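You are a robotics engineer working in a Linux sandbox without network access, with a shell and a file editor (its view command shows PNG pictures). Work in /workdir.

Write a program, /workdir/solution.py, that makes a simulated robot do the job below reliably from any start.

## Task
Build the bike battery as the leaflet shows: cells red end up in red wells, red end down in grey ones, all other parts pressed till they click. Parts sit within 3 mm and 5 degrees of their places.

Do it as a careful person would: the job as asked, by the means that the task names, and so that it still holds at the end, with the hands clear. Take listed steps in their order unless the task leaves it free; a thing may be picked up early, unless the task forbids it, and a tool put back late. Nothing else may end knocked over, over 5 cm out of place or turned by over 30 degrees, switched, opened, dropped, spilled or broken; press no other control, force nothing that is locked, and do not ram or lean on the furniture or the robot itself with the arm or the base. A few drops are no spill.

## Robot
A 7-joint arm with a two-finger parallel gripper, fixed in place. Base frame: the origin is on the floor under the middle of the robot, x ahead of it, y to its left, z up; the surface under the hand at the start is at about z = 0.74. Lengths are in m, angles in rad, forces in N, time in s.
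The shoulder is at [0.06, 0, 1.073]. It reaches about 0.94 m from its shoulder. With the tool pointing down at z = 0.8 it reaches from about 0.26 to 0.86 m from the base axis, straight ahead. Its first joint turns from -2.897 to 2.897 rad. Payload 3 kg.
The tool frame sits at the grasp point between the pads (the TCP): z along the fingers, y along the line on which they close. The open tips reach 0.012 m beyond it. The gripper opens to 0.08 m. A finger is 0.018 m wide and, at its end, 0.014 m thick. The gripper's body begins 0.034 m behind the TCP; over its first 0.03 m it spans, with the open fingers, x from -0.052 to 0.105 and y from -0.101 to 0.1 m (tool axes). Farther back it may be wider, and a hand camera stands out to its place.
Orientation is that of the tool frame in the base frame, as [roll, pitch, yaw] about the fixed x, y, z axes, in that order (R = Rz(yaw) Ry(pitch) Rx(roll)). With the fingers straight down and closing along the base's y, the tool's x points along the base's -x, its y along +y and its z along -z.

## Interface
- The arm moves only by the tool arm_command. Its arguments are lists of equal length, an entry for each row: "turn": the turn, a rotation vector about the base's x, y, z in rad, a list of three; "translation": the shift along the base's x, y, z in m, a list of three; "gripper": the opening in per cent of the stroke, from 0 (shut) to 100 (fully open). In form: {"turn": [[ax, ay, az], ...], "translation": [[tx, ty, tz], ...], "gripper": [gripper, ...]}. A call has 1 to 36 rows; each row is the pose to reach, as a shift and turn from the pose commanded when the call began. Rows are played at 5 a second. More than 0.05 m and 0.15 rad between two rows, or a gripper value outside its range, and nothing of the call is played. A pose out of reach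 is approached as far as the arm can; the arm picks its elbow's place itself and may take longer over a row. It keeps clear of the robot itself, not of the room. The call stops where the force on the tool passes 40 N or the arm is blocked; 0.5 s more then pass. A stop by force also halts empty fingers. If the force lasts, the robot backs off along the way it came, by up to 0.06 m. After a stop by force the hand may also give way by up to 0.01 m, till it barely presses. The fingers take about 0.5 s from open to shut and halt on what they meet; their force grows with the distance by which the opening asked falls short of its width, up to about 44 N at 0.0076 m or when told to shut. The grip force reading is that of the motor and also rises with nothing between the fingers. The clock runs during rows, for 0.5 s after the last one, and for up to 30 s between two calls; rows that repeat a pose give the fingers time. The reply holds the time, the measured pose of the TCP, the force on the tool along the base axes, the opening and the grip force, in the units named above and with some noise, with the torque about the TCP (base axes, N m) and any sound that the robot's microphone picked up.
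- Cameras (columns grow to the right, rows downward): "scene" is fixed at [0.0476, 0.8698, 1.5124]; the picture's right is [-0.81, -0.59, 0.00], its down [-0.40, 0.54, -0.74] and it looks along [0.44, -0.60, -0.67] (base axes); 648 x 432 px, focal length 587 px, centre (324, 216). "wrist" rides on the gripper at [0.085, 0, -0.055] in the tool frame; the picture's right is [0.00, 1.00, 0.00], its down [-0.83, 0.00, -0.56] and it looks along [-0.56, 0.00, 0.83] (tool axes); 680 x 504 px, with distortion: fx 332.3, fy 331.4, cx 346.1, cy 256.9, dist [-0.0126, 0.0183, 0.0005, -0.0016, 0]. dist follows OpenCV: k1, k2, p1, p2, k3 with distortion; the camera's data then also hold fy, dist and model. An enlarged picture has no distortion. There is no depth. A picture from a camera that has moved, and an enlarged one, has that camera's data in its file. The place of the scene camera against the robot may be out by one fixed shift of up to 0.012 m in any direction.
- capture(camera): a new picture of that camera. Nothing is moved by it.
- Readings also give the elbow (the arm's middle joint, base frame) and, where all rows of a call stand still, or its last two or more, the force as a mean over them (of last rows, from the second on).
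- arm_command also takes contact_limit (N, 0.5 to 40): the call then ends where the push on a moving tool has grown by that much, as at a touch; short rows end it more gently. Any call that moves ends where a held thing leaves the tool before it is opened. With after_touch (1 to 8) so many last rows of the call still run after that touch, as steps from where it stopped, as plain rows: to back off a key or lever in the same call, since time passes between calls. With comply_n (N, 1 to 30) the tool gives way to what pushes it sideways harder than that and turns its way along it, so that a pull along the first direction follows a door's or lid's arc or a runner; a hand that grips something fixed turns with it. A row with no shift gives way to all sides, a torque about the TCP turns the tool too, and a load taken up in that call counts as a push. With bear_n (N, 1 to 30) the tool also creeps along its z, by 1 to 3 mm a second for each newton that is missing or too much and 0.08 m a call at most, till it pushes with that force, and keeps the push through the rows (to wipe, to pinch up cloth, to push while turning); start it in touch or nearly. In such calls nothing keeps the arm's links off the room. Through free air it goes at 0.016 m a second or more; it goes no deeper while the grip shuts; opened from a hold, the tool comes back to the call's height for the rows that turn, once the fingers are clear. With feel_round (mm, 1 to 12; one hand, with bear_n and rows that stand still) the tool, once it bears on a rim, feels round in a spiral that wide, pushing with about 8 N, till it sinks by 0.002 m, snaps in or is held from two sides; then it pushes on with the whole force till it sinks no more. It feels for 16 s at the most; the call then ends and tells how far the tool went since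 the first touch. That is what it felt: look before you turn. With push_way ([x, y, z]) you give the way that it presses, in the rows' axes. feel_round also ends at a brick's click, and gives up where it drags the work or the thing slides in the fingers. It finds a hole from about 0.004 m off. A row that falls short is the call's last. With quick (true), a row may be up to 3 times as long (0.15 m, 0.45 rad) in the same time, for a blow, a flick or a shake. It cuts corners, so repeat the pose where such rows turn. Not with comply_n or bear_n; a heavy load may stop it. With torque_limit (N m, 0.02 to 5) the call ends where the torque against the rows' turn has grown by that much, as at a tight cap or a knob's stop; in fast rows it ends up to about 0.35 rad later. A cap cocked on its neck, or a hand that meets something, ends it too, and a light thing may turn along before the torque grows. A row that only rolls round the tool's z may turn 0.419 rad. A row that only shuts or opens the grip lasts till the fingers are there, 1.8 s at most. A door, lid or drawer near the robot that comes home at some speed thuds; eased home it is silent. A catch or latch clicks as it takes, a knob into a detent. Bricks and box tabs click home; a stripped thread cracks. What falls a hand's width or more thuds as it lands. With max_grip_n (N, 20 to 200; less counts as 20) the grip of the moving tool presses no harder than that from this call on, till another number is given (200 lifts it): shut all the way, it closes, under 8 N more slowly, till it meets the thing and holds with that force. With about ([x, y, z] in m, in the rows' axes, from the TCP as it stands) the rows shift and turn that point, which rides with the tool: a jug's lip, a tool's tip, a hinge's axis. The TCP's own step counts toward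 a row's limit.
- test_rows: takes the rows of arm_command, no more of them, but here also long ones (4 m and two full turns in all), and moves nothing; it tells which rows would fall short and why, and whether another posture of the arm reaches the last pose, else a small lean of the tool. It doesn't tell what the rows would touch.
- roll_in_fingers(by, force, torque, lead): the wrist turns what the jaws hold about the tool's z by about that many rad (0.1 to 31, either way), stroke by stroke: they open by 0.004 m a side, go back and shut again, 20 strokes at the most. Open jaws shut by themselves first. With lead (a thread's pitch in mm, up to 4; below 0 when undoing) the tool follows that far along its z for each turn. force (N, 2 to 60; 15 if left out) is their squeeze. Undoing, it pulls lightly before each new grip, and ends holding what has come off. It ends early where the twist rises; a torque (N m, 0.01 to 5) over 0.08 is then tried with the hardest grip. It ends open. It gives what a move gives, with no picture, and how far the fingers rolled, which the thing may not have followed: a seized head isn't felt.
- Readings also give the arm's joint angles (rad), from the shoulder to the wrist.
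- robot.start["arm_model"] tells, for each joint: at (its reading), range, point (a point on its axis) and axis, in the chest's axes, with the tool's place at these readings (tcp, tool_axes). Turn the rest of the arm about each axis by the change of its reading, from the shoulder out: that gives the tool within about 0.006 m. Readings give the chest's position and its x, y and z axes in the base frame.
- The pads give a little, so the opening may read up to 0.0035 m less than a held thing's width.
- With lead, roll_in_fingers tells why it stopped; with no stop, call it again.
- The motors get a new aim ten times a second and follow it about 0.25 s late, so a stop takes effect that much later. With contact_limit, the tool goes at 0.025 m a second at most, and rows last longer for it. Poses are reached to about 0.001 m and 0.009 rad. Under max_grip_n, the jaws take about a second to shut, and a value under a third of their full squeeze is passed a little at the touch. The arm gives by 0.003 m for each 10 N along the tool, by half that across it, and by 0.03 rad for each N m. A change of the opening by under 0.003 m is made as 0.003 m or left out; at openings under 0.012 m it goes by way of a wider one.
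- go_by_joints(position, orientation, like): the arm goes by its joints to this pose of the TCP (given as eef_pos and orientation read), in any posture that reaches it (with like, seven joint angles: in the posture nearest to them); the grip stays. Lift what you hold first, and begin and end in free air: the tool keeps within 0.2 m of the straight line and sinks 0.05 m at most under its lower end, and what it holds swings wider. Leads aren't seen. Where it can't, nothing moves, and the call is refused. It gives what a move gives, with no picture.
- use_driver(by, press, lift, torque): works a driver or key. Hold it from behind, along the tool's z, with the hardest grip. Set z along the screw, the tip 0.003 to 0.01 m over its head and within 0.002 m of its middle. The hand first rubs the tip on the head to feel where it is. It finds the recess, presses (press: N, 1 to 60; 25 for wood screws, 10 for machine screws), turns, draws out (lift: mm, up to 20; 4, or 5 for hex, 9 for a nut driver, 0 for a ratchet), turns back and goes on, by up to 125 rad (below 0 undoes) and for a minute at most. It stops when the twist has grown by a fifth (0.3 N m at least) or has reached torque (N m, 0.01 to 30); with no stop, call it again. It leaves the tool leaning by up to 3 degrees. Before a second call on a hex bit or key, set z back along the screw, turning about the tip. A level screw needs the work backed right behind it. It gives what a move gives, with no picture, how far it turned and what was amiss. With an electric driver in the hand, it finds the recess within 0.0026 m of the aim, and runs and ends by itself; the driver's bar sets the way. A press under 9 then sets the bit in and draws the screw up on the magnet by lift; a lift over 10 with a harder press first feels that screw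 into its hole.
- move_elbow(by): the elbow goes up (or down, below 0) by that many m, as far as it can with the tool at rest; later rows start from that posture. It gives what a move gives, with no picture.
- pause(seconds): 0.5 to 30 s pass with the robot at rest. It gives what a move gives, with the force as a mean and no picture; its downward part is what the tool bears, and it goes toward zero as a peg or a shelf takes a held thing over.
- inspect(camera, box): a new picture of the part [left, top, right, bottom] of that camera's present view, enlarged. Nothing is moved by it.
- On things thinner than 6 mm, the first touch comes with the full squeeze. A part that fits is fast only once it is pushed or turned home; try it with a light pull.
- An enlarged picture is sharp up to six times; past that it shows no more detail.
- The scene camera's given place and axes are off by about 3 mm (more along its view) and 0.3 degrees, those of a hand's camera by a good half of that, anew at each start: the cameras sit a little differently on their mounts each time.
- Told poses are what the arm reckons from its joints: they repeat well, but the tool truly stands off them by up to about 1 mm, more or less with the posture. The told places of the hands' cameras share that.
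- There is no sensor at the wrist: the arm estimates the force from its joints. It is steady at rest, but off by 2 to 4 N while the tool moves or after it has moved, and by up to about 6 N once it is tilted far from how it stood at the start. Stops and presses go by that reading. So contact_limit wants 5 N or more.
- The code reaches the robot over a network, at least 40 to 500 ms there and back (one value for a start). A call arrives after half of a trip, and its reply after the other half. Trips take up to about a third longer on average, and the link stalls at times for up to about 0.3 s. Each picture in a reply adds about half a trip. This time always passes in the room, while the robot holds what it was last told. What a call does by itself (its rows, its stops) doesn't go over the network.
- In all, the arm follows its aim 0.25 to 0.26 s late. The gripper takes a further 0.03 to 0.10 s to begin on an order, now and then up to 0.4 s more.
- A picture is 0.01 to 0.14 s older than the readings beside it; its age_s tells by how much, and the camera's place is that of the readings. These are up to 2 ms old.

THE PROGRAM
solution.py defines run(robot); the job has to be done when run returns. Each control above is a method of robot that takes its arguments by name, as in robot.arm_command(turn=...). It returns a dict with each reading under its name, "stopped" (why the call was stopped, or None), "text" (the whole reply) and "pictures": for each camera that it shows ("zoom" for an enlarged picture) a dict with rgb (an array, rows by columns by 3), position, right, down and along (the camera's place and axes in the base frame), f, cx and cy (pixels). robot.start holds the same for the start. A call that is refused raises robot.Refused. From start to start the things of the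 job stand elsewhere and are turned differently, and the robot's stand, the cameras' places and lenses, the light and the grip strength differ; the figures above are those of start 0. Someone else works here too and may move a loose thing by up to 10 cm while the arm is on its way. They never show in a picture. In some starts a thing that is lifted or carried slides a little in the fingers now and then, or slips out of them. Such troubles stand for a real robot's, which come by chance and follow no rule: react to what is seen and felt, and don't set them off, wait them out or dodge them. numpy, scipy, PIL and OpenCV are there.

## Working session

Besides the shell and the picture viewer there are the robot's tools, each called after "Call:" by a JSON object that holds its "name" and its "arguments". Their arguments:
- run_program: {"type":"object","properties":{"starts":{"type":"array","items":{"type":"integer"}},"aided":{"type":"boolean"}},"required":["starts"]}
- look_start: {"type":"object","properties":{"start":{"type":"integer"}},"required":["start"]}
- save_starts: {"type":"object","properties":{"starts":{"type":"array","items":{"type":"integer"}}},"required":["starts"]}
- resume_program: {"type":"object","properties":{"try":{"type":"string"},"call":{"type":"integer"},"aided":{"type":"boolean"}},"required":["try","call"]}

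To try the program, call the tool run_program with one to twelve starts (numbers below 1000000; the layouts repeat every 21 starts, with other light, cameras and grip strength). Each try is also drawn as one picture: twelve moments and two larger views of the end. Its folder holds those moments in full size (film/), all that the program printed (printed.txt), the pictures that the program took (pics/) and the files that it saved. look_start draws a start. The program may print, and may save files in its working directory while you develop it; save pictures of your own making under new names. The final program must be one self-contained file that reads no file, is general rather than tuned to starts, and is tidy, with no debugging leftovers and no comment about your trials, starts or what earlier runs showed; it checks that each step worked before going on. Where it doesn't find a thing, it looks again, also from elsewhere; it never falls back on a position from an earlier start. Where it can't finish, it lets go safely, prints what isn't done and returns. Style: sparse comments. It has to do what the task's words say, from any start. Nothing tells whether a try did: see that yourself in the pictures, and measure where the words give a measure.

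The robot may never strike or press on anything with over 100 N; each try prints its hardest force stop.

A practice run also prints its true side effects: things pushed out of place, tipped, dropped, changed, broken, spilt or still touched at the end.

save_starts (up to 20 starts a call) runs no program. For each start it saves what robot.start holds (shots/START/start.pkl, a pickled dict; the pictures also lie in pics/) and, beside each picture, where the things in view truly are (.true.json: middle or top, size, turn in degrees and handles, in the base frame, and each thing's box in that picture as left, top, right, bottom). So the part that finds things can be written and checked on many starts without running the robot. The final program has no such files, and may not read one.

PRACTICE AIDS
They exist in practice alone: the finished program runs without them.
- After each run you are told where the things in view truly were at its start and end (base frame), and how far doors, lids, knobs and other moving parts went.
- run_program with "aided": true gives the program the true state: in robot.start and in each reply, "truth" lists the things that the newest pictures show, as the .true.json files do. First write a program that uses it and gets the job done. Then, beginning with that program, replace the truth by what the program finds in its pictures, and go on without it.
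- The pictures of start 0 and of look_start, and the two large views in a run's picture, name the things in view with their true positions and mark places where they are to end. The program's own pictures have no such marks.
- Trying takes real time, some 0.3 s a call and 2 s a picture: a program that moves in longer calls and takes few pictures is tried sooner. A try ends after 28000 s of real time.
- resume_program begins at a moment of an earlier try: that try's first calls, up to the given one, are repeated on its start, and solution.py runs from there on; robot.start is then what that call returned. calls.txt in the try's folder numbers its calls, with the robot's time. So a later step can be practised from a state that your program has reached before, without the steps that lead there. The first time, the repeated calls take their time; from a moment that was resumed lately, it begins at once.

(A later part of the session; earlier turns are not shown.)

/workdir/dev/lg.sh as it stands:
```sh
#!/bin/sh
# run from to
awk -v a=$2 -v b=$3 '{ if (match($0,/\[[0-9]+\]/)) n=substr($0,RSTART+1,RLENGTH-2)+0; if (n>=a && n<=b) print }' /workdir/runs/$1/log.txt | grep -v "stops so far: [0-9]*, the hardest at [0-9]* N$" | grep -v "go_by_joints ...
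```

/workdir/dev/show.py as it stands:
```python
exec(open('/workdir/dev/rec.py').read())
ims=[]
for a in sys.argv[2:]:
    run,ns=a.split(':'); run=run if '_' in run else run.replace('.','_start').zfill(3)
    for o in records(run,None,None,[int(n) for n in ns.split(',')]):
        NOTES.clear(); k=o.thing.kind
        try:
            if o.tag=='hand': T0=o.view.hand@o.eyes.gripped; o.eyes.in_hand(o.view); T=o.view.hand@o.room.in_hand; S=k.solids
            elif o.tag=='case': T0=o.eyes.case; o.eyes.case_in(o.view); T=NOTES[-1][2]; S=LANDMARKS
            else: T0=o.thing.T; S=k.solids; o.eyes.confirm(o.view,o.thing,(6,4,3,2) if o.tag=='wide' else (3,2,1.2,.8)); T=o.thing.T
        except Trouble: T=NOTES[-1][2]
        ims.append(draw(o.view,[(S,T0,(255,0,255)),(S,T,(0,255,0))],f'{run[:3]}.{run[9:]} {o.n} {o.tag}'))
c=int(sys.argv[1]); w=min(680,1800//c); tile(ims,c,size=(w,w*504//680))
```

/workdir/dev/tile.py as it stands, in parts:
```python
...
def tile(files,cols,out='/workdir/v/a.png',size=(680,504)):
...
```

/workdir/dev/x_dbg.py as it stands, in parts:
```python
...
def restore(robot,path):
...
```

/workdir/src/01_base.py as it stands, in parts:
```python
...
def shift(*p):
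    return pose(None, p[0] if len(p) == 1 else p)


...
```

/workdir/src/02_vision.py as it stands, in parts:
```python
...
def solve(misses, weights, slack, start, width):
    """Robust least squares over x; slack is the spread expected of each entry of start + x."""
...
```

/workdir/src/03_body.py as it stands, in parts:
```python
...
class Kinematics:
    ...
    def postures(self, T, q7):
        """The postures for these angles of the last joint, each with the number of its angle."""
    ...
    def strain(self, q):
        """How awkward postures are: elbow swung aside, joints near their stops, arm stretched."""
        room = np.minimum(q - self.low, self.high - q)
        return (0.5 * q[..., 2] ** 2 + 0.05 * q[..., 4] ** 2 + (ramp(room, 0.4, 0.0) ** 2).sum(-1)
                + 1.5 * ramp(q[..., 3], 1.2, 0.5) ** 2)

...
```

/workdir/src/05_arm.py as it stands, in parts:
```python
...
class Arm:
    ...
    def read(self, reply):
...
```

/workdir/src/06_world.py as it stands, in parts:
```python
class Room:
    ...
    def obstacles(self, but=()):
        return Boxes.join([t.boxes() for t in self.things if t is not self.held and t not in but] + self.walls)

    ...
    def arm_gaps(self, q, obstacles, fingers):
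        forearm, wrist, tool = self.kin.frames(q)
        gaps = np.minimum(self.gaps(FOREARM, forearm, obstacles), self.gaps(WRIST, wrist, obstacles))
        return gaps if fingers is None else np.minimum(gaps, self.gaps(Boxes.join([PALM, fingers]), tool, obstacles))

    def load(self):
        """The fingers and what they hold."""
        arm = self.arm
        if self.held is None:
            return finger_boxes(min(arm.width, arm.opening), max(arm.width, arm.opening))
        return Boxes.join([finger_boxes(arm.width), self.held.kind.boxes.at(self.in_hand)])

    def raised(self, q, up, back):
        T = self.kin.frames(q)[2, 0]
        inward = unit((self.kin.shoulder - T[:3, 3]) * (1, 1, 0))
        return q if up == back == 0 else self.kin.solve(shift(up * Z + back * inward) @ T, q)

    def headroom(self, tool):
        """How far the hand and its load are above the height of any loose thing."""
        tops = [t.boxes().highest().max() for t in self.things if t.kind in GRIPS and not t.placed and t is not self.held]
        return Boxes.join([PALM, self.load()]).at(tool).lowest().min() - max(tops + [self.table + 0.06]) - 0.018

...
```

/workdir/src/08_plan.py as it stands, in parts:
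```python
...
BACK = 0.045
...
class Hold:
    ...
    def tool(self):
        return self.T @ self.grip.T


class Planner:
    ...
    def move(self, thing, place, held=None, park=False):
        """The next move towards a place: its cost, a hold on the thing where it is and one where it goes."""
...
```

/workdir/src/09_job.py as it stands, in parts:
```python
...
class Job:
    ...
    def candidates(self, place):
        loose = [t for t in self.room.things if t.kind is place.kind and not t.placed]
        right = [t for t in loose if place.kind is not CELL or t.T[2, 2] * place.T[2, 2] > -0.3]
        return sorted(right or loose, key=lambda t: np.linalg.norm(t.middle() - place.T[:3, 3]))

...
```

View /workdir/runs/017_start3/film.png

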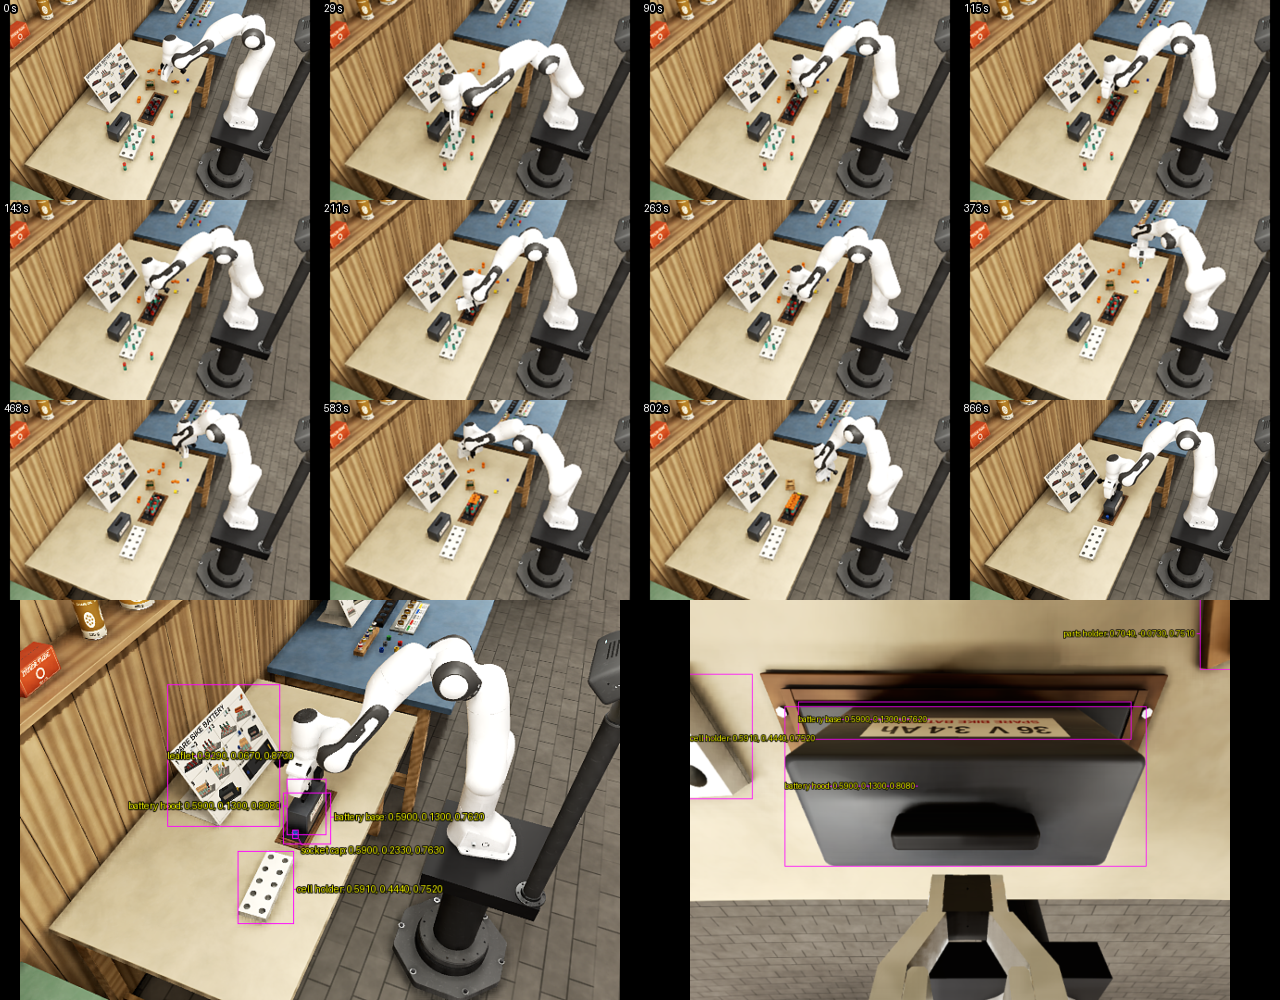

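```bash
cd /workdir; export OMP_NUM_THREADS=1 OPENBLAS_NUM_THREADS=1; python - <<'E'
import cv2,glob,sys,json
sys.path.insert(0,'dev'); from tile import tile
ims=[]
for r in ('017_start3','017_start6','017_start11'):
    for f in (sorted(glob.glob(f'runs/{r}/film/*'))[k] for k in (0,-1)):
        im=cv2.imread(f); print(im.shape); h,w=im.shape[:2]; ims.append(im[int(h*.2):int(h*.8),int(w*.1):int(w*.7)])
tile(ims,2,size=(780,520))
for s in range(20):
    o={}
    for f in glob.glob(f'shots/{s}/pics/*.true.json'):
        for t in json.load(open(f))['things']:
            if t['name'] in('battery hood','battery base'): o[t['name']]={k:v for k,v in t.items() if k not in('box','name')}
    if o: print(s,o)
E
```

```text
(400, 640, 3)
(400, 640, 3)
(400, 640, 3)
(400, 640, 3)
(400, 640, 3)
(400, 640, 3)
```

View /workdir/v/a.png

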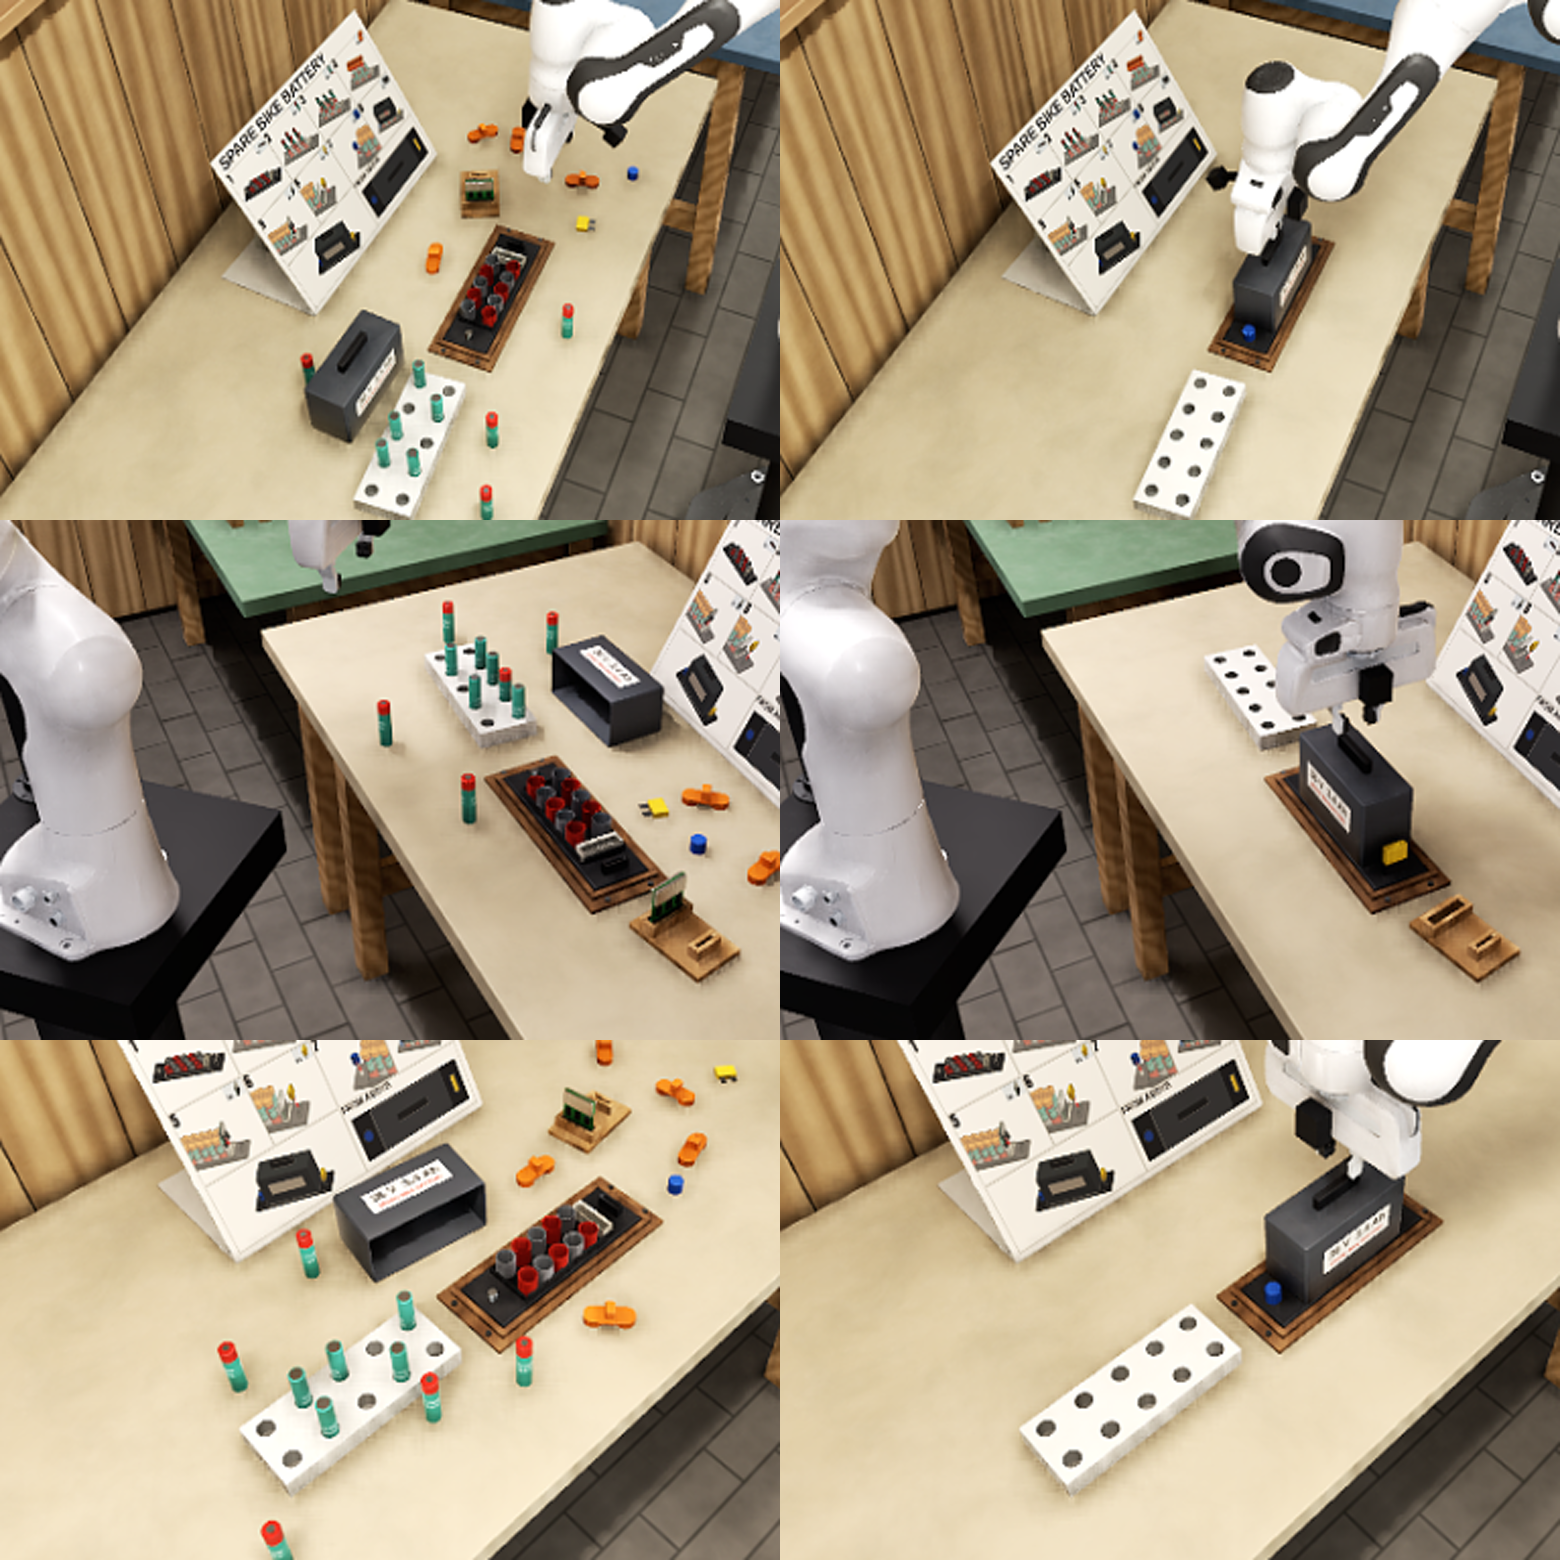

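```bash
cd /workdir; export OMP_NUM_THREADS=1 OPENBLAS_NUM_THREADS=1; grep -n -m1 -B14 -A6 "hardest" runs/017_start5/log.txt | cut -c1-220; dev/lg.sh 017_start5 236 256
cat > dev/off.py <<'E'
import glob,sys
for f in sorted(glob.glob('/workdir/src/0*.py'))+['/workdir/dev/x_dbg.py']: exec(compile(open(f).read(),f,'exec'))
sys.path.insert(0,'/workdir/dev'); from tile import tile
class NoRobot: start=None; Refused=Exception
def load(run,n): return restore(NoRobot(),f'/workdir/runs/{run}/ck{n}.pkl')
E
cat > dev/q1.py <<'E'
exec(open('/workdir/dev/off.py').read())
job=load('017_start5',266); room=job.room; place=job.steps[2][1]; thing=job.candidates(place)[0]
cost,here,there=job.planner.move(thing,place); print(here.q,job.arm.q)
job.arm.opening=here.opening
before=here.tool@shift(0,0,-BACK); above=shift(0,0,max(0,-room.headroom(before)))@before
print(room.headroom(before),above[:3,3],room.kin.solve(above,here.q),room.kin.solve(before,here.q))
goal=room.kin.solve(above,here.q); print(room.arm_gaps([job.arm.q,goal],room.obstacles(),room.load()))
for level in (0,0.025,0.05,.1): print(room.raised(goal,level,0),room.raised(job.arm.q,level,0))
E
python dev/q1.py
```

```text
56-  [148] hand moved [ 0.39 -0.22 -0.15  0.16  0.22 -0.  ] share 0.82 like 0.86
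57-  [151] hand moved [ 0.37  0.08 -0.1   0.05  0.33  0.  ] share 0.80 like 0.89
58-  [152] case [ 0.05  0.17 -0.03  0.    0.    0.  ] share 0.61
59-    [156] arm_command {'contact_limit': 7} at [ 19.45 -51.65  72.14] F [-0.4  0.4  0.5] w 18.1 | stopped in row 12: touch row's line, as far along as the tool got
60-  [156] touch [ 0.38 -0.08  0.67  0.19  0.12 -0.04] [-0.4  0.4  0.5]
61-[158] t=239 PLAN a cell, red end down 1.2 w18 t0o8>t0o3 home=True from [-13.42 239.96  36.5 ]
62-  [160] wide cell moved [-0.43  0.05 -0.03  0.    0.    0.  ] share 0.87 like 0.96
63-  [162] close cell moved [ 0.11 -0.06  0.07  0.    0.    0.  ] share 0.98 like 0.97
64-  [167] grip 18.4 36.0
65-  [169] hand moved [ 0.26 -0.01 -0.09 -0.15  0.29 -0.  ] share 0.79 like 0.86
66-  [171] hand moved [ 0.26 -0.09 -0.17 -0.06  0.32 -0.  ] share 0.79 like 0.89
67-  [172] case [-0.09  0.15 -0.03  0.    0.   -0.  ] share 0.51
68-    [176] arm_command {'contact_limit': 7} at [-19.45 -26.04  71.94] F [ 0.3 -1.1 -0.5] w 18.4 | stopped in row 12: touch row's line, as far along as the tool got
69-  [176] touch [-0.38 -0.25  0.74  0.31 -0.06  0.07] [ 0.3 -1.1 -0.5]
70:    [177] arm_command {} at [-19.55 -26.04  72.44] F [ 0.8  0.1 -0.8] w 27.4 | stops so far: 1, the hardest at 40 N stopped in row 1: the force on the tool passed its limit at 40 N (the readings are from after the sto
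71-    [178] arm_command {} at [-19.45 -25.84 117.34] F [-0.6  0.6 -0.8] w 24.4 | stops so far: 1, the hardest at 40 N
72-[178] t=266 PLAN a cell, red end down 1.2 w18 t0o8>t0o3 home=True from [ 34.41 287.75  36.5 ]
73-    [179] arm_command {} at [ 34.75 288.05 107.14] F [ 0.6  0.1 -1.6] w 34.4 | stops so far: 1, the hardest at 40 N
74-  [180] wide cell moved [ 0.1   0.18 -0.02  0.    0.    0.  ] share 0.79 like 0.92
75-    [181] arm_command {} at [ 34.75 287.95 106.84] F [ 1.7 -0.6 -0.6] w 34.4 | stops so far: 1, the hardest at 40 N
76-  [182] close cell moved [-0.24  0.31  0.03  0.    0.    0.  ] share 0.69 like 0.96
    [239] {'contact_limit': 7} at [18.88 52.45 71.74] F [ 0.8 -1.5  0.2] w 18.1 |  stopped in row 12: touch
  [239] touch [-0.31 -0.06  0.65  0.13  0.12 -0.12] [ 0.8 -1.5  0.2]
[241] t=346 PLAN a bridge 2.6 w18 t0o8>t0o8 home=True from [ 93.1  -77.21   0.  ]
  [243] wide bridge moved [ 0.2  -0.49  0.03  0.    0.    0.12] share 0.97 like 0.78
  [245] close bridge moved [ 0.1   0.2   0.11  0.    0.   -0.04] share 1.00 like 0.90
  [250] grip 18.8 35.8
  [252] hand moved [ 0.01  0.06  0.03 -0.02  0.04 -0.02] share 0.30 like 0.77
  [254] hand moved [ 0.03  0.11  0.06 -0.03  0.05 -0.03] share 0.29 like 0.72
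  [255] case [ 0.28  0.41  0.15  0.    0.   -0.02] share 0.44
[ 0.53  0.32 -0.22  2.77  0.85  0.09  1.55] [ 0.18  0.13 -0.1   2.47  0.02  0.54 -3.07]
-0.033550000000000066 [0.4  0.03 0.84] [ 1.88  0.8  -1.5   2.77  1.29  0.84  1.33] [ 0.79  0.12 -0.59  2.86  0.37  0.19  1.93]
[0.03 0.04]
[ 1.88  0.8  -1.5   2.77  1.29  0.84  1.33] [ 0.18  0.13 -0.1   2.47  0.02  0.54 -3.07]
[-0.48 -0.17  0.65  2.89  0.27  0.41  2.  ] [ 0.16  0.07 -0.08  2.46  0.    0.6  -3.06]
[-0.35 -0.27  0.51  2.88  0.27  0.5   2.  ] [ 0.21  0.02 -0.13  2.45 -0.    0.67 -3.06]
[-0.26 -0.43  0.41  2.86  0.26  0.7   2.  ] [ 0.16 -0.08 -0.08  2.41 -0.01  0.81 -3.05]
```

```bash
cd /workdir; export OMP_NUM_THREADS=1 OPENBLAS_NUM_THREADS=1; cat >> dev/q1.py <<'E'
k=room.kin; print(k.low,k.high,k.upper,k.fore,k.hand,k.shoulder)
for T in (here.tool,before,above,shift(0,0,.025)@above):
    q=k.postures(T,np.arange(k.low[6],k.high[6],0.002))[0]; print(len(q),q[k.strain(q).argmin()],k.strain(q).min(), k.solve(T))
E
python dev/q1.py | tail -5
```

```text
[-2.86 -1.73 -2.86  0.1  -2.86 -0.58 -3.65] [2.86 1.73 2.86 3.04 2.86 3.12 2.08] [ 0.08 -0.    0.32] [-0.08  0.    0.38] [-0.09 -0.    0.21] [0.06 0.   1.07]
1589 [ 0.52  0.32 -0.22  2.77  0.85  0.09  1.56] 0.17169916773568097 [ 0.52  0.32 -0.22  2.77  0.85  0.09  1.56]
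1060 [ 1.14  0.18 -0.87  2.84  0.64  0.23  1.73] 0.6772117816058955 [ 1.13  0.18 -0.87  2.84  0.64  0.23  1.74]
220 [-1.69  0.97  1.5   2.76 -1.39  1.   -3.19] 1.321002503290517 [-1.69  0.99  1.5   2.76 -1.4   1.01 -3.19]
433 [-0.87 -0.27  1.11  2.87  0.57  0.46  1.8 ] 1.0588427459751153 [-0.87 -0.27  1.11  2.87  0.56  0.46  1.8 ]
```

```bash
cd /workdir; export OMP_NUM_THREADS=1 OPENBLAS_NUM_THREADS=1; grep -n "PLAN\|Setback\|left the tool" runs/017_start7/log.txt | cut -c1-150 | tail -22; dev/lg.sh 017_start7 484 560 | head -50
```

```text
52:[153] t=265 PLAN the cover 4.6 w70 t15o5>t75o5 home=False from [190.6  115.93  35.95]
59:[170] t=296 PLAN a cell, red end up 7.2 w65 t15o8>t0o8 home=False from [ 31.24 152.08   9.15]
67:[189] t=331 PLAN a cell, red end up 1.9 w18 t45o8>t45o8 home=True from [-106.47 -612.04    9.15]
78:[211] t=365 PLAN a cell, red end down 1.2 w18 t0o8>t0o3 home=True from [ 28.1  181.98  36.5 ]
88:[233] t=399 PLAN a cell, red end down 1.2 w18 t0o8>t0o3 home=True from [-18.48 231.08  36.5 ]
98:[253] t=428 PLAN a cell, red end down 1.2 w18 t0o8>t0o3 home=True from [ 30.18 278.5   36.5 ]
108:[273] t=453 PLAN a cell, red end down 1.2 w18 t0o8>t0o3 home=True from [-16.96 326.83  36.5 ]
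117:[290] t=475 PLAN a cell, red end down 1.2 w18 t0o8>t0o3 home=True from [ 30.98 326.27  36.5 ]
126:[308] t=498 PLAN a bridge 0.0 w12 t0o8>t0o8 home=True from [177.05 -25.45   0.  ]
143:[333] t=524 PLAN a bridge 2.8 w12 t45o8>t45o8 home=True from [-130.81 -196.18    0.  ]
158:[356] t=552 PLAN a bridge 0.0 w12 t0o8>t0o8 home=True from [ 203.73 -245.94    0.  ]
164:    [367] arm_command {} at [ 184.21 -197.62  148.83] F [-1.1 -0.3 -0.3] w 0.0 | heard: thud stopped in row 5: the held thing left the tool; the c
165:Setback: the arm was stopped on its way (stopped in row 5: the held thing left the tool; the commanded pose is now the measured one).
166:[385] t=592 PLAN a bridge 0.0 w12 t0o8>t0o8 home=True from [ 196.7  -240.97    0.  ]
182:[412] t=633 PLAN a bridge 0.7 w12 t15o8>t15o8 home=True from [  34.74 -362.02    0.  ]
199:[439] t=666 PLAN a bridge 0.6 w12 t15o8>t15o8 home=True from [-120.73 -463.83    0.  ]
215:[465] t=697 PLAN the control board 2.3 w50 t0o8>t0o8 home=True from [  -3.19 -200.44    8.  ]
228:[488] t=721 PLAN the fuse 7.9 w29 t0o8>t0o8 home=False from [  46.63 -521.41    4.5 ]
237:[504] t=750 PLAN the fuse 3.3 w29 t40o8>t50o8 home=True from [ -1.91 212.15  28.5 ]
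241:Setback: the fuse is not where it was.
245:Setback: the fuse was not found.
249:Setback: the fuse was not found.
  [484] press [ 0.3  0.1 -0.1] [-1.47  0.34  3.99] 0
    [485] {} at [  0.09 -79.15  67.43] F [-1.   0.2  6.5] w 49.3 | heard: snap
  [485] press [-0.2  0.  -1. ] [-0.99  0.37  6.6 ] 1
  [486] seated [ 0.12  0.08  0.03  0.29 -0.05  0.02] [-0.2 -0.1  0.4]
[488] t=721 PLAN the fuse 7.9 w29 t0o8>t0o8 home=False from [  46.63 -521.41    4.5 ]
  [490] wide fuse moved [-0.17 -0.38 -0.03 -0.    0.    0.58] share 0.90 like 0.92
  [492] close fuse moved [-0.37  0.36 -0.07 -0.   -0.   -0.16] share 0.95 like 0.74
  [495] grip 28.400000000000002 35.1
  [497] hand moved [ 0.3   0.01  0.05 -0.   -0.01 -0.02] share 0.67 like 0.80
  [500] slide 0.35 0.96 [ 0.12  0.    2.19  0.02 -0.23 -0.04]
  [500] hand moved [0. 0. 0. 0. 0. 0.] share 0.35 like 0.99
    [502] {'contact_limit': 5} at [ 12.14 204.15  41.23] F [0.3 0.7 1.6] w 28.1 | stopped in row 8: touch
[504] t=750 PLAN the fuse 3.3 w29 t40o8>t50o8 home=True from [ -1.91 212.15  28.5 ]
  [508] wide fuse moved [-0.32  0.24 -0.09 -0.    0.    0.41] share 0.99 like 0.60
  [510] close fuse moved [-0.53  2.53  0.03  0.   -0.   -1.73] share 0.10 like 0.00
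Setback: the fuse is not where it was.
Setback: the fuse was not found.
```

```bash
cd /workdir; export OMP_NUM_THREADS=1 OPENBLAS_NUM_THREADS=1; python dev/show.py 3 017.7:492,497,500,508,510,155; ls runs/017_start7/pics | tail -40 | tr '\n' ' '; dev/lg.sh 017_start7 110 192 230 | grep -v "press"
```

```text
593_wrist.json 593_wrist.png 595_wrist.json 595_wrist.png 597_wrist.json 597_wrist.png 599_wrist.json 599_wrist.png 603_wrist.json 603_wrist.png 605_wrist.json 605_wrist.png 607_wrist.json 607_wrist.png 609_wrist.json 609_wrist.png 613_wrist.json 613_wrist.png 615_wrist.json 615_wrist.png 617_wrist.json 617_wrist.png 620_wrist.json 620_wrist.png 624_wrist.json 624_wrist.png 626_wrist.json 626_wrist.png 628_wrist.json 628_wrist.png 631_wrist.json 631_wrist.png 634_wrist.json 634_wrist.png 636_wrist.json 636_wrist.png 638_wrist.json 638_wrist.png 641_wrist.json 641_wrist.png [110] t=195 PLAN a cell, red end up 0.3 w18 t10o8>t10o8 home=True from [-42.49 441.85  32.5 ]
  [113] wide cell moved [ 0.28 -0.49 -0.03  0.    0.    0.  ] share 0.80 like 0.70
  [115] close cell moved [-0.15  0.18  0.08  0.    0.    0.  ] share 0.79 like 0.76
  [119] grip 18.4 34.5
  [121] hand moved [ 0.06 -0.11 -0.29  0.32  0.14  0.05] share 0.96 like 0.90
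  [125] hand moved [ 0.09 -0.01 -0.14  0.16  0.19  0.03] share 0.96 like 0.98
  [126] case [-0.01  0.18  0.04  0.    0.    0.01] share 0.67
    [129] {'contact_limit': 7} at [-18.63  -0.06  65.13] F [-0.3 -0.9  1.3] w 18.0 | stopped in row 12: touch
  [129] touch [ 0.28 -0.09  0.56  0.15  0.36  0.29] [-0.3 -0.9  1.3]
[131] t=228 PLAN a cell, red end up 0.4 w18 t20o8>t20o8 home=True from [-90.46 497.42  32.5 ]
  [135] wide cell moved [ 0.17 -0.22 -0.03  0.    0.    0.  ] share 0.75 like 0.66
  [137] close cell moved [0.01 0.01 0.11 0.   0.   0.  ] share 0.70 like 0.71
  [140] grip 18.4 35.4
  [142] hand moved [ 0.16  0.03 -0.19  0.15  0.14  0.05] share 0.95 like 0.74
  [146] hand moved [ 0.29  0.1  -0.03  0.02  0.23  0.01] share 1.00 like 0.86
  [147] case [-0.12 -0.17  0.19  0.    0.    0.01] share 0.72
    [151] {'contact_limit': 7} at [19.97 26.15 64.93] F [-0.4 -2.   0.3] w 18.0 | stopped in row 12: touch
  [151] touch [ 0.77  0.06  0.52 -0.13  0.1   0.21] [-0.4 -2.   0.3]
[153] t=265 PLAN the cover 4.6 w70 t15o5>t75o5 home=False from [190.6  115.93  35.95]
  [155] wide cover moved [-0.03 -0.03  0.42 -0.    0.    0.07] share 0.88 like 0.92
  [157] close cover moved [-0.74  0.33 -0.34 -0.    0.   -0.03] share 0.90 like 0.94
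  [162] grip 69.8 35.0
  [164] hand moved [-0.28  0.04 -0.44 -0.06 -0.15  0.03] share 0.99 like 1.00
  [166] hand moved [-0.37  0.02 -0.26  0.01 -0.11  0.  ] share 0.75 like 1.00
    [168] {'contact_limit': 5} at [ -82.67 -337.47  104.03] F [ 2.1 -3.4  1.5] w 69.8 | stopped in row 7: touch
[170] t=296 PLAN a cell, red end up 7.2 w65 t15o8>t0o8 home=False from [ 31.24 152.08   9.15]
  [172] wide cell moved [ 0.26 -0.4   0.   -0.    0.    0.05] share 0.93 like 0.90
  [174] close cell moved [ 0.26  0.07  0.07 -0.    0.    0.11] share 0.93 like 0.89
  [179] grip 64.39999999999999 34.6
  [181] hand moved [ 0.32 -0.26  0.13  0.1   0.02 -0.08] share 0.97 like 0.92
  [185] hand moved [ 0.43 -0.26  0.2   0.09  0.03 -0.08] share 0.97 like 0.96
    [187] {'contact_limit': 5} at [-106.73 -610.17   15.63] F [-0.5  0.5  1.6] w 64.4 | stopped in row 9: touch
[189] t=331 PLAN a cell, red end up 1.9 w18 t45o8>t45o8 home=True from [-106.47 -612.04    9.15]
  [192] wide cell moved [-0.15  1.96 -0.   -0.    0.    0.06] share 0.96 like 0.95
```

View /workdir/v/a.png

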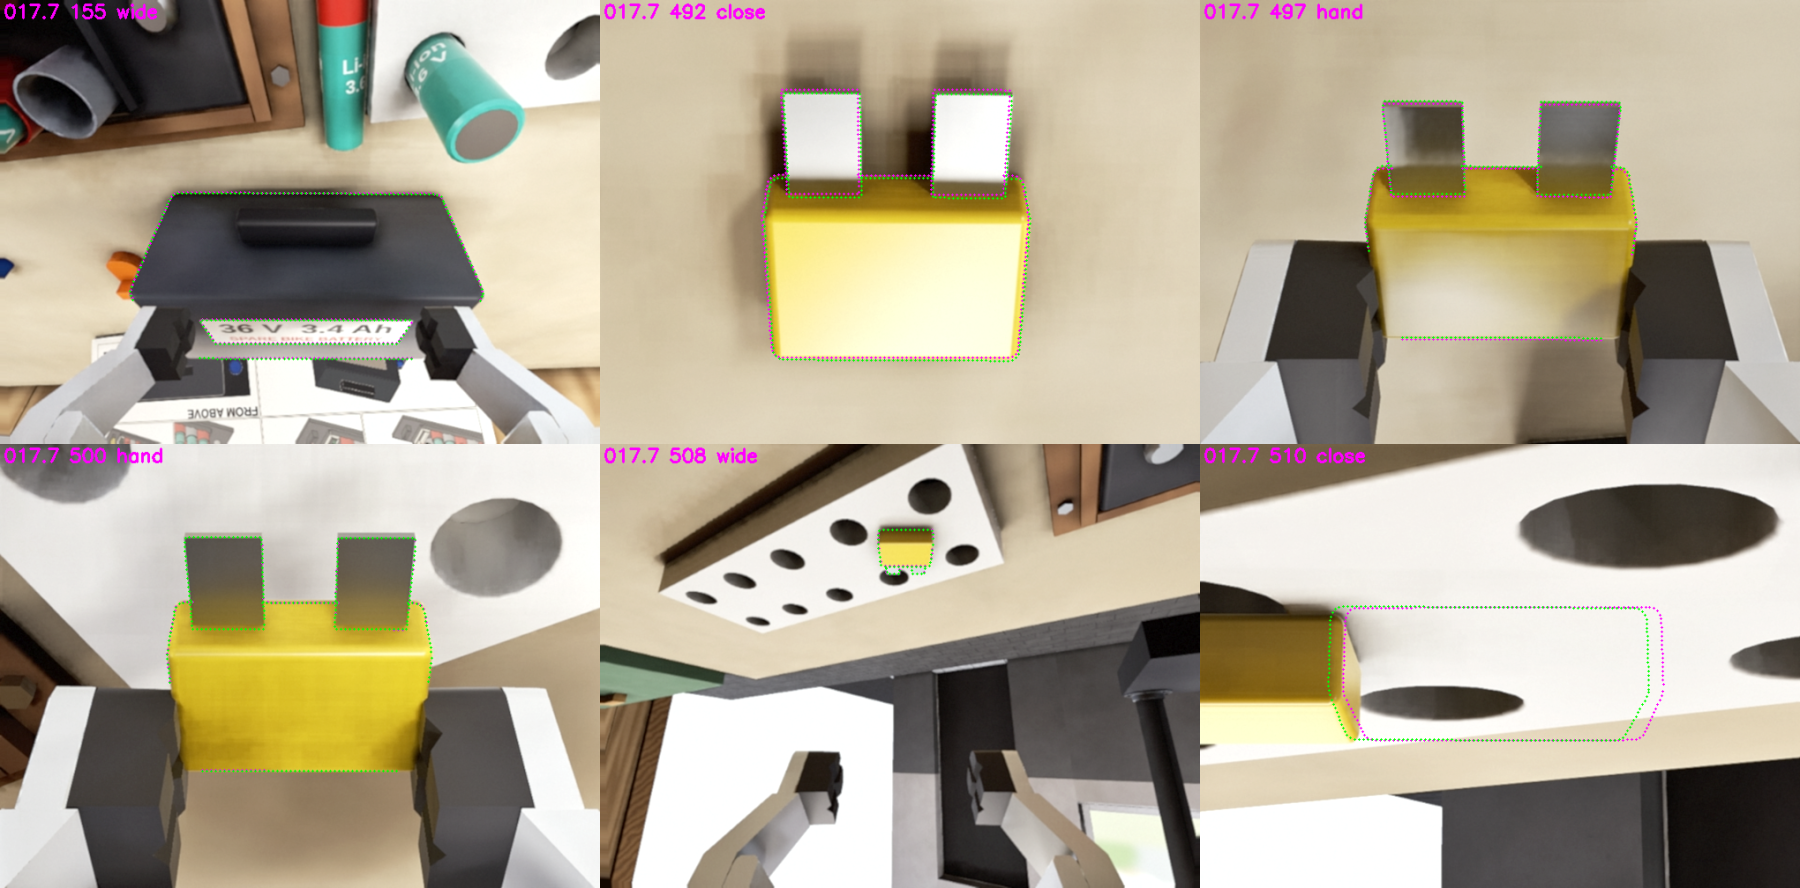

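```bash
cd /workdir; for s in 3 6 7 10; do echo == $s; grep -n "PLAN\|Setback\|left the tool\|thud\| grip " runs/017_start$s/log.txt | grep -B3 -A2 "Setback" | cut -d: -f2- | sed 's/; the commanded.*//; s/^[0-9]*-//' | cut -c1-170; done
```

```text
== 3
[200] t=292 PLAN a cell, red end down 1.2 w18 t0o8>t0o3 home=True from [-25.44 347.52  36.5 ]
  [209] grip 18.4 42.9
    [212] arm_command {} at [-10.24  57.94 182.89] F [-1.3  0.3  1.5] w 0.0 | heard: thud stopped in row 12: the held thing left the tool
Setback: the arm was stopped on its way (stopped in row 12: the held thing left the tool
[230] t=333 PLAN a cell, red end down 5.7 w18 t28o8>t45o8 home=False from [ -6.99 159.99  24.34]
  [240] grip 17.1 42.8
-
[268] t=406 PLAN a cell, red end down 1.2 w18 t0o8>t0o3 home=True from [ -32.23 -487.32   32.5 ]
  [277] grip 18.4 42.9
    [278] arm_command {} at [ -32.38 -486.57  103.09] F [0.8 0.2 1.3] w 0.0 | stopped in row 4: the held thing left the tool
Setback: the cell slipped out of the fingers.
[297] t=450 PLAN a cell, red end down 1.2 w18 t0o8>t0o3 home=True from [ -32.37 -486.79   32.5 ]
  [306] grip 18.4 42.7
-
[420] t=610 PLAN a bridge 0.0 w12 t0o8>t0o8 home=True from [ 105.33 -461.26    0.  ]
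  [428] grip 10.9 42.7
    [431] arm_command {} at [ 119.47 -385.69  147.29] F [0.9 0.3 1.6] w 0.0 | heard: thud stopped in row 5: the held thing left the tool
Setback: the arm was stopped on its way (stopped in row 5: the held thing left the tool
[450] t=652 PLAN a bridge 0.0 w12 t0o8>t0o8 home=True from [ 111.32 -441.79    0.  ]
  [460] grip 10.9 43.1
== 6
[186] t=286 PLAN a cell, red end down 1.2 w18 t0o8>t0o3 home=True from [ 47.55 312.64  36.5 ]
  [195] grip 18.2 43.9
    [196] arm_command {} at [ 45.71 313.56 107.12] F [ 0.4  1.  -2.7] w 0.0 | stopped in row 4: the held thing left the tool
Setback: the cell slipped out of the fingers.
[216] t=328 PLAN a cell, red end down 1.2 w18 t0o8>t0o3 home=True from [ 46.43 312.89  36.5 ]
  [225] grip 18.2 44.4
-
[277] t=445 PLAN a bridge 0.1 w12 t0o8>t0o8 home=True from [184.78 -44.79   0.  ]
  [286] grip 11.2 43.9
[304] t=478 PLAN a bridge 0.6 w12 t15o8>t15o8 home=True from [ 173.91 -189.91    0.  ]
Setback: the bridge is not where it was.
[328] t=515 PLAN a bridge 0.3 w12 t0o8>t0o8 home=True from [ 133.09 -273.38    0.  ]
  [338] grip 11.0 43.7
== 7
[56] t=102 PLAN a cell, red end up 0.0 w18 t0o8>t0o8 home=True from [ 28.32 230.53  36.5 ]
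  [67] grip 18.0 34.9
    [70] arm_command {} at [ 34.17  35.45 168.13] F [-0.1  0.6 -0.1] w 0.0 | stopped in row 8: the held thing left the tool
Setback: the arm was stopped on its way (stopped in row 8: the held thing left the tool
[90] t=152 PLAN a cell, red end up 0.0 w18 t0o8>t0o8 home=True from [-68.5  302.26  32.5 ]
  [98] grip 18.4 34.8
-
[356] t=552 PLAN a bridge 0.0 w12 t0o8>t0o8 home=True from [ 203.73 -245.94    0.  ]
  [364] grip 11.2 35.0
    [367] arm_command {} at [ 184.21 -197.62  148.83] F [-1.1 -0.3 -0.3] w 0.0 | heard: thud stopped in row 5: the held thing left the tool
Setback: the arm was stopped on its way (stopped in row 5: the held thing left the tool
[385] t=592 PLAN a bridge 0.0 w12 t0o8>t0o8 home=True from [ 196.7  -240.97    0.  ]
  [396] grip 11.2 34.8
-
[488] t=721 PLAN the fuse 7.9 w29 t0o8>t0o8 home=False from [  46.63 -521.41    4.5 ]
  [495] grip 28.400000000000002 35.1
[504] t=750 PLAN the fuse 3.3 w29 t40o8>t50o8 home=True from [ -1.91 212.15  28.5 ]
Setback: the fuse is not where it was.
Setback: the fuse was not found.
Setback: the fuse was not found.
== 10
[59] t=120 PLAN a cell, red end up 0.0 w18 t0o8>t0o8 home=True from [  1.59 254.23  36.5 ]
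  [68] grip 18.3 44.0
    [69] arm_command {} at [  1.08 253.39  99.65] F [ 0.5 -0.5 -0.7] w 0.0 | stopped in row 4: the held thing left the tool
Setback: the cell slipped out of the fingers.
[88] t=167 PLAN a cell, red end up 0.0 w18 t0o8>t0o8 home=True from [  1.96 253.88  36.5 ]
  [97] grip 18.3 44.2
-
[351] t=569 PLAN a bridge 0.0 w12 t0o8>t0o8 home=True from [ 117.11 -397.8     0.  ]
  [361] grip 11.0 43.8
    [364] arm_command {} at [  89.25 -130.25  140.75] F [ 1.1 -0.2  0.8] w 0.0 | heard: thud stopped in row 14: the held thing left the tool
Setback: the arm was stopped on its way (stopped in row 14: the held thing left the tool
[382] t=620 PLAN a bridge 0.0 w12 t0o8>t0o8 home=True from [ 101.02 -167.42    0.  ]
  [393] grip 11.299999999999999 44.3
```

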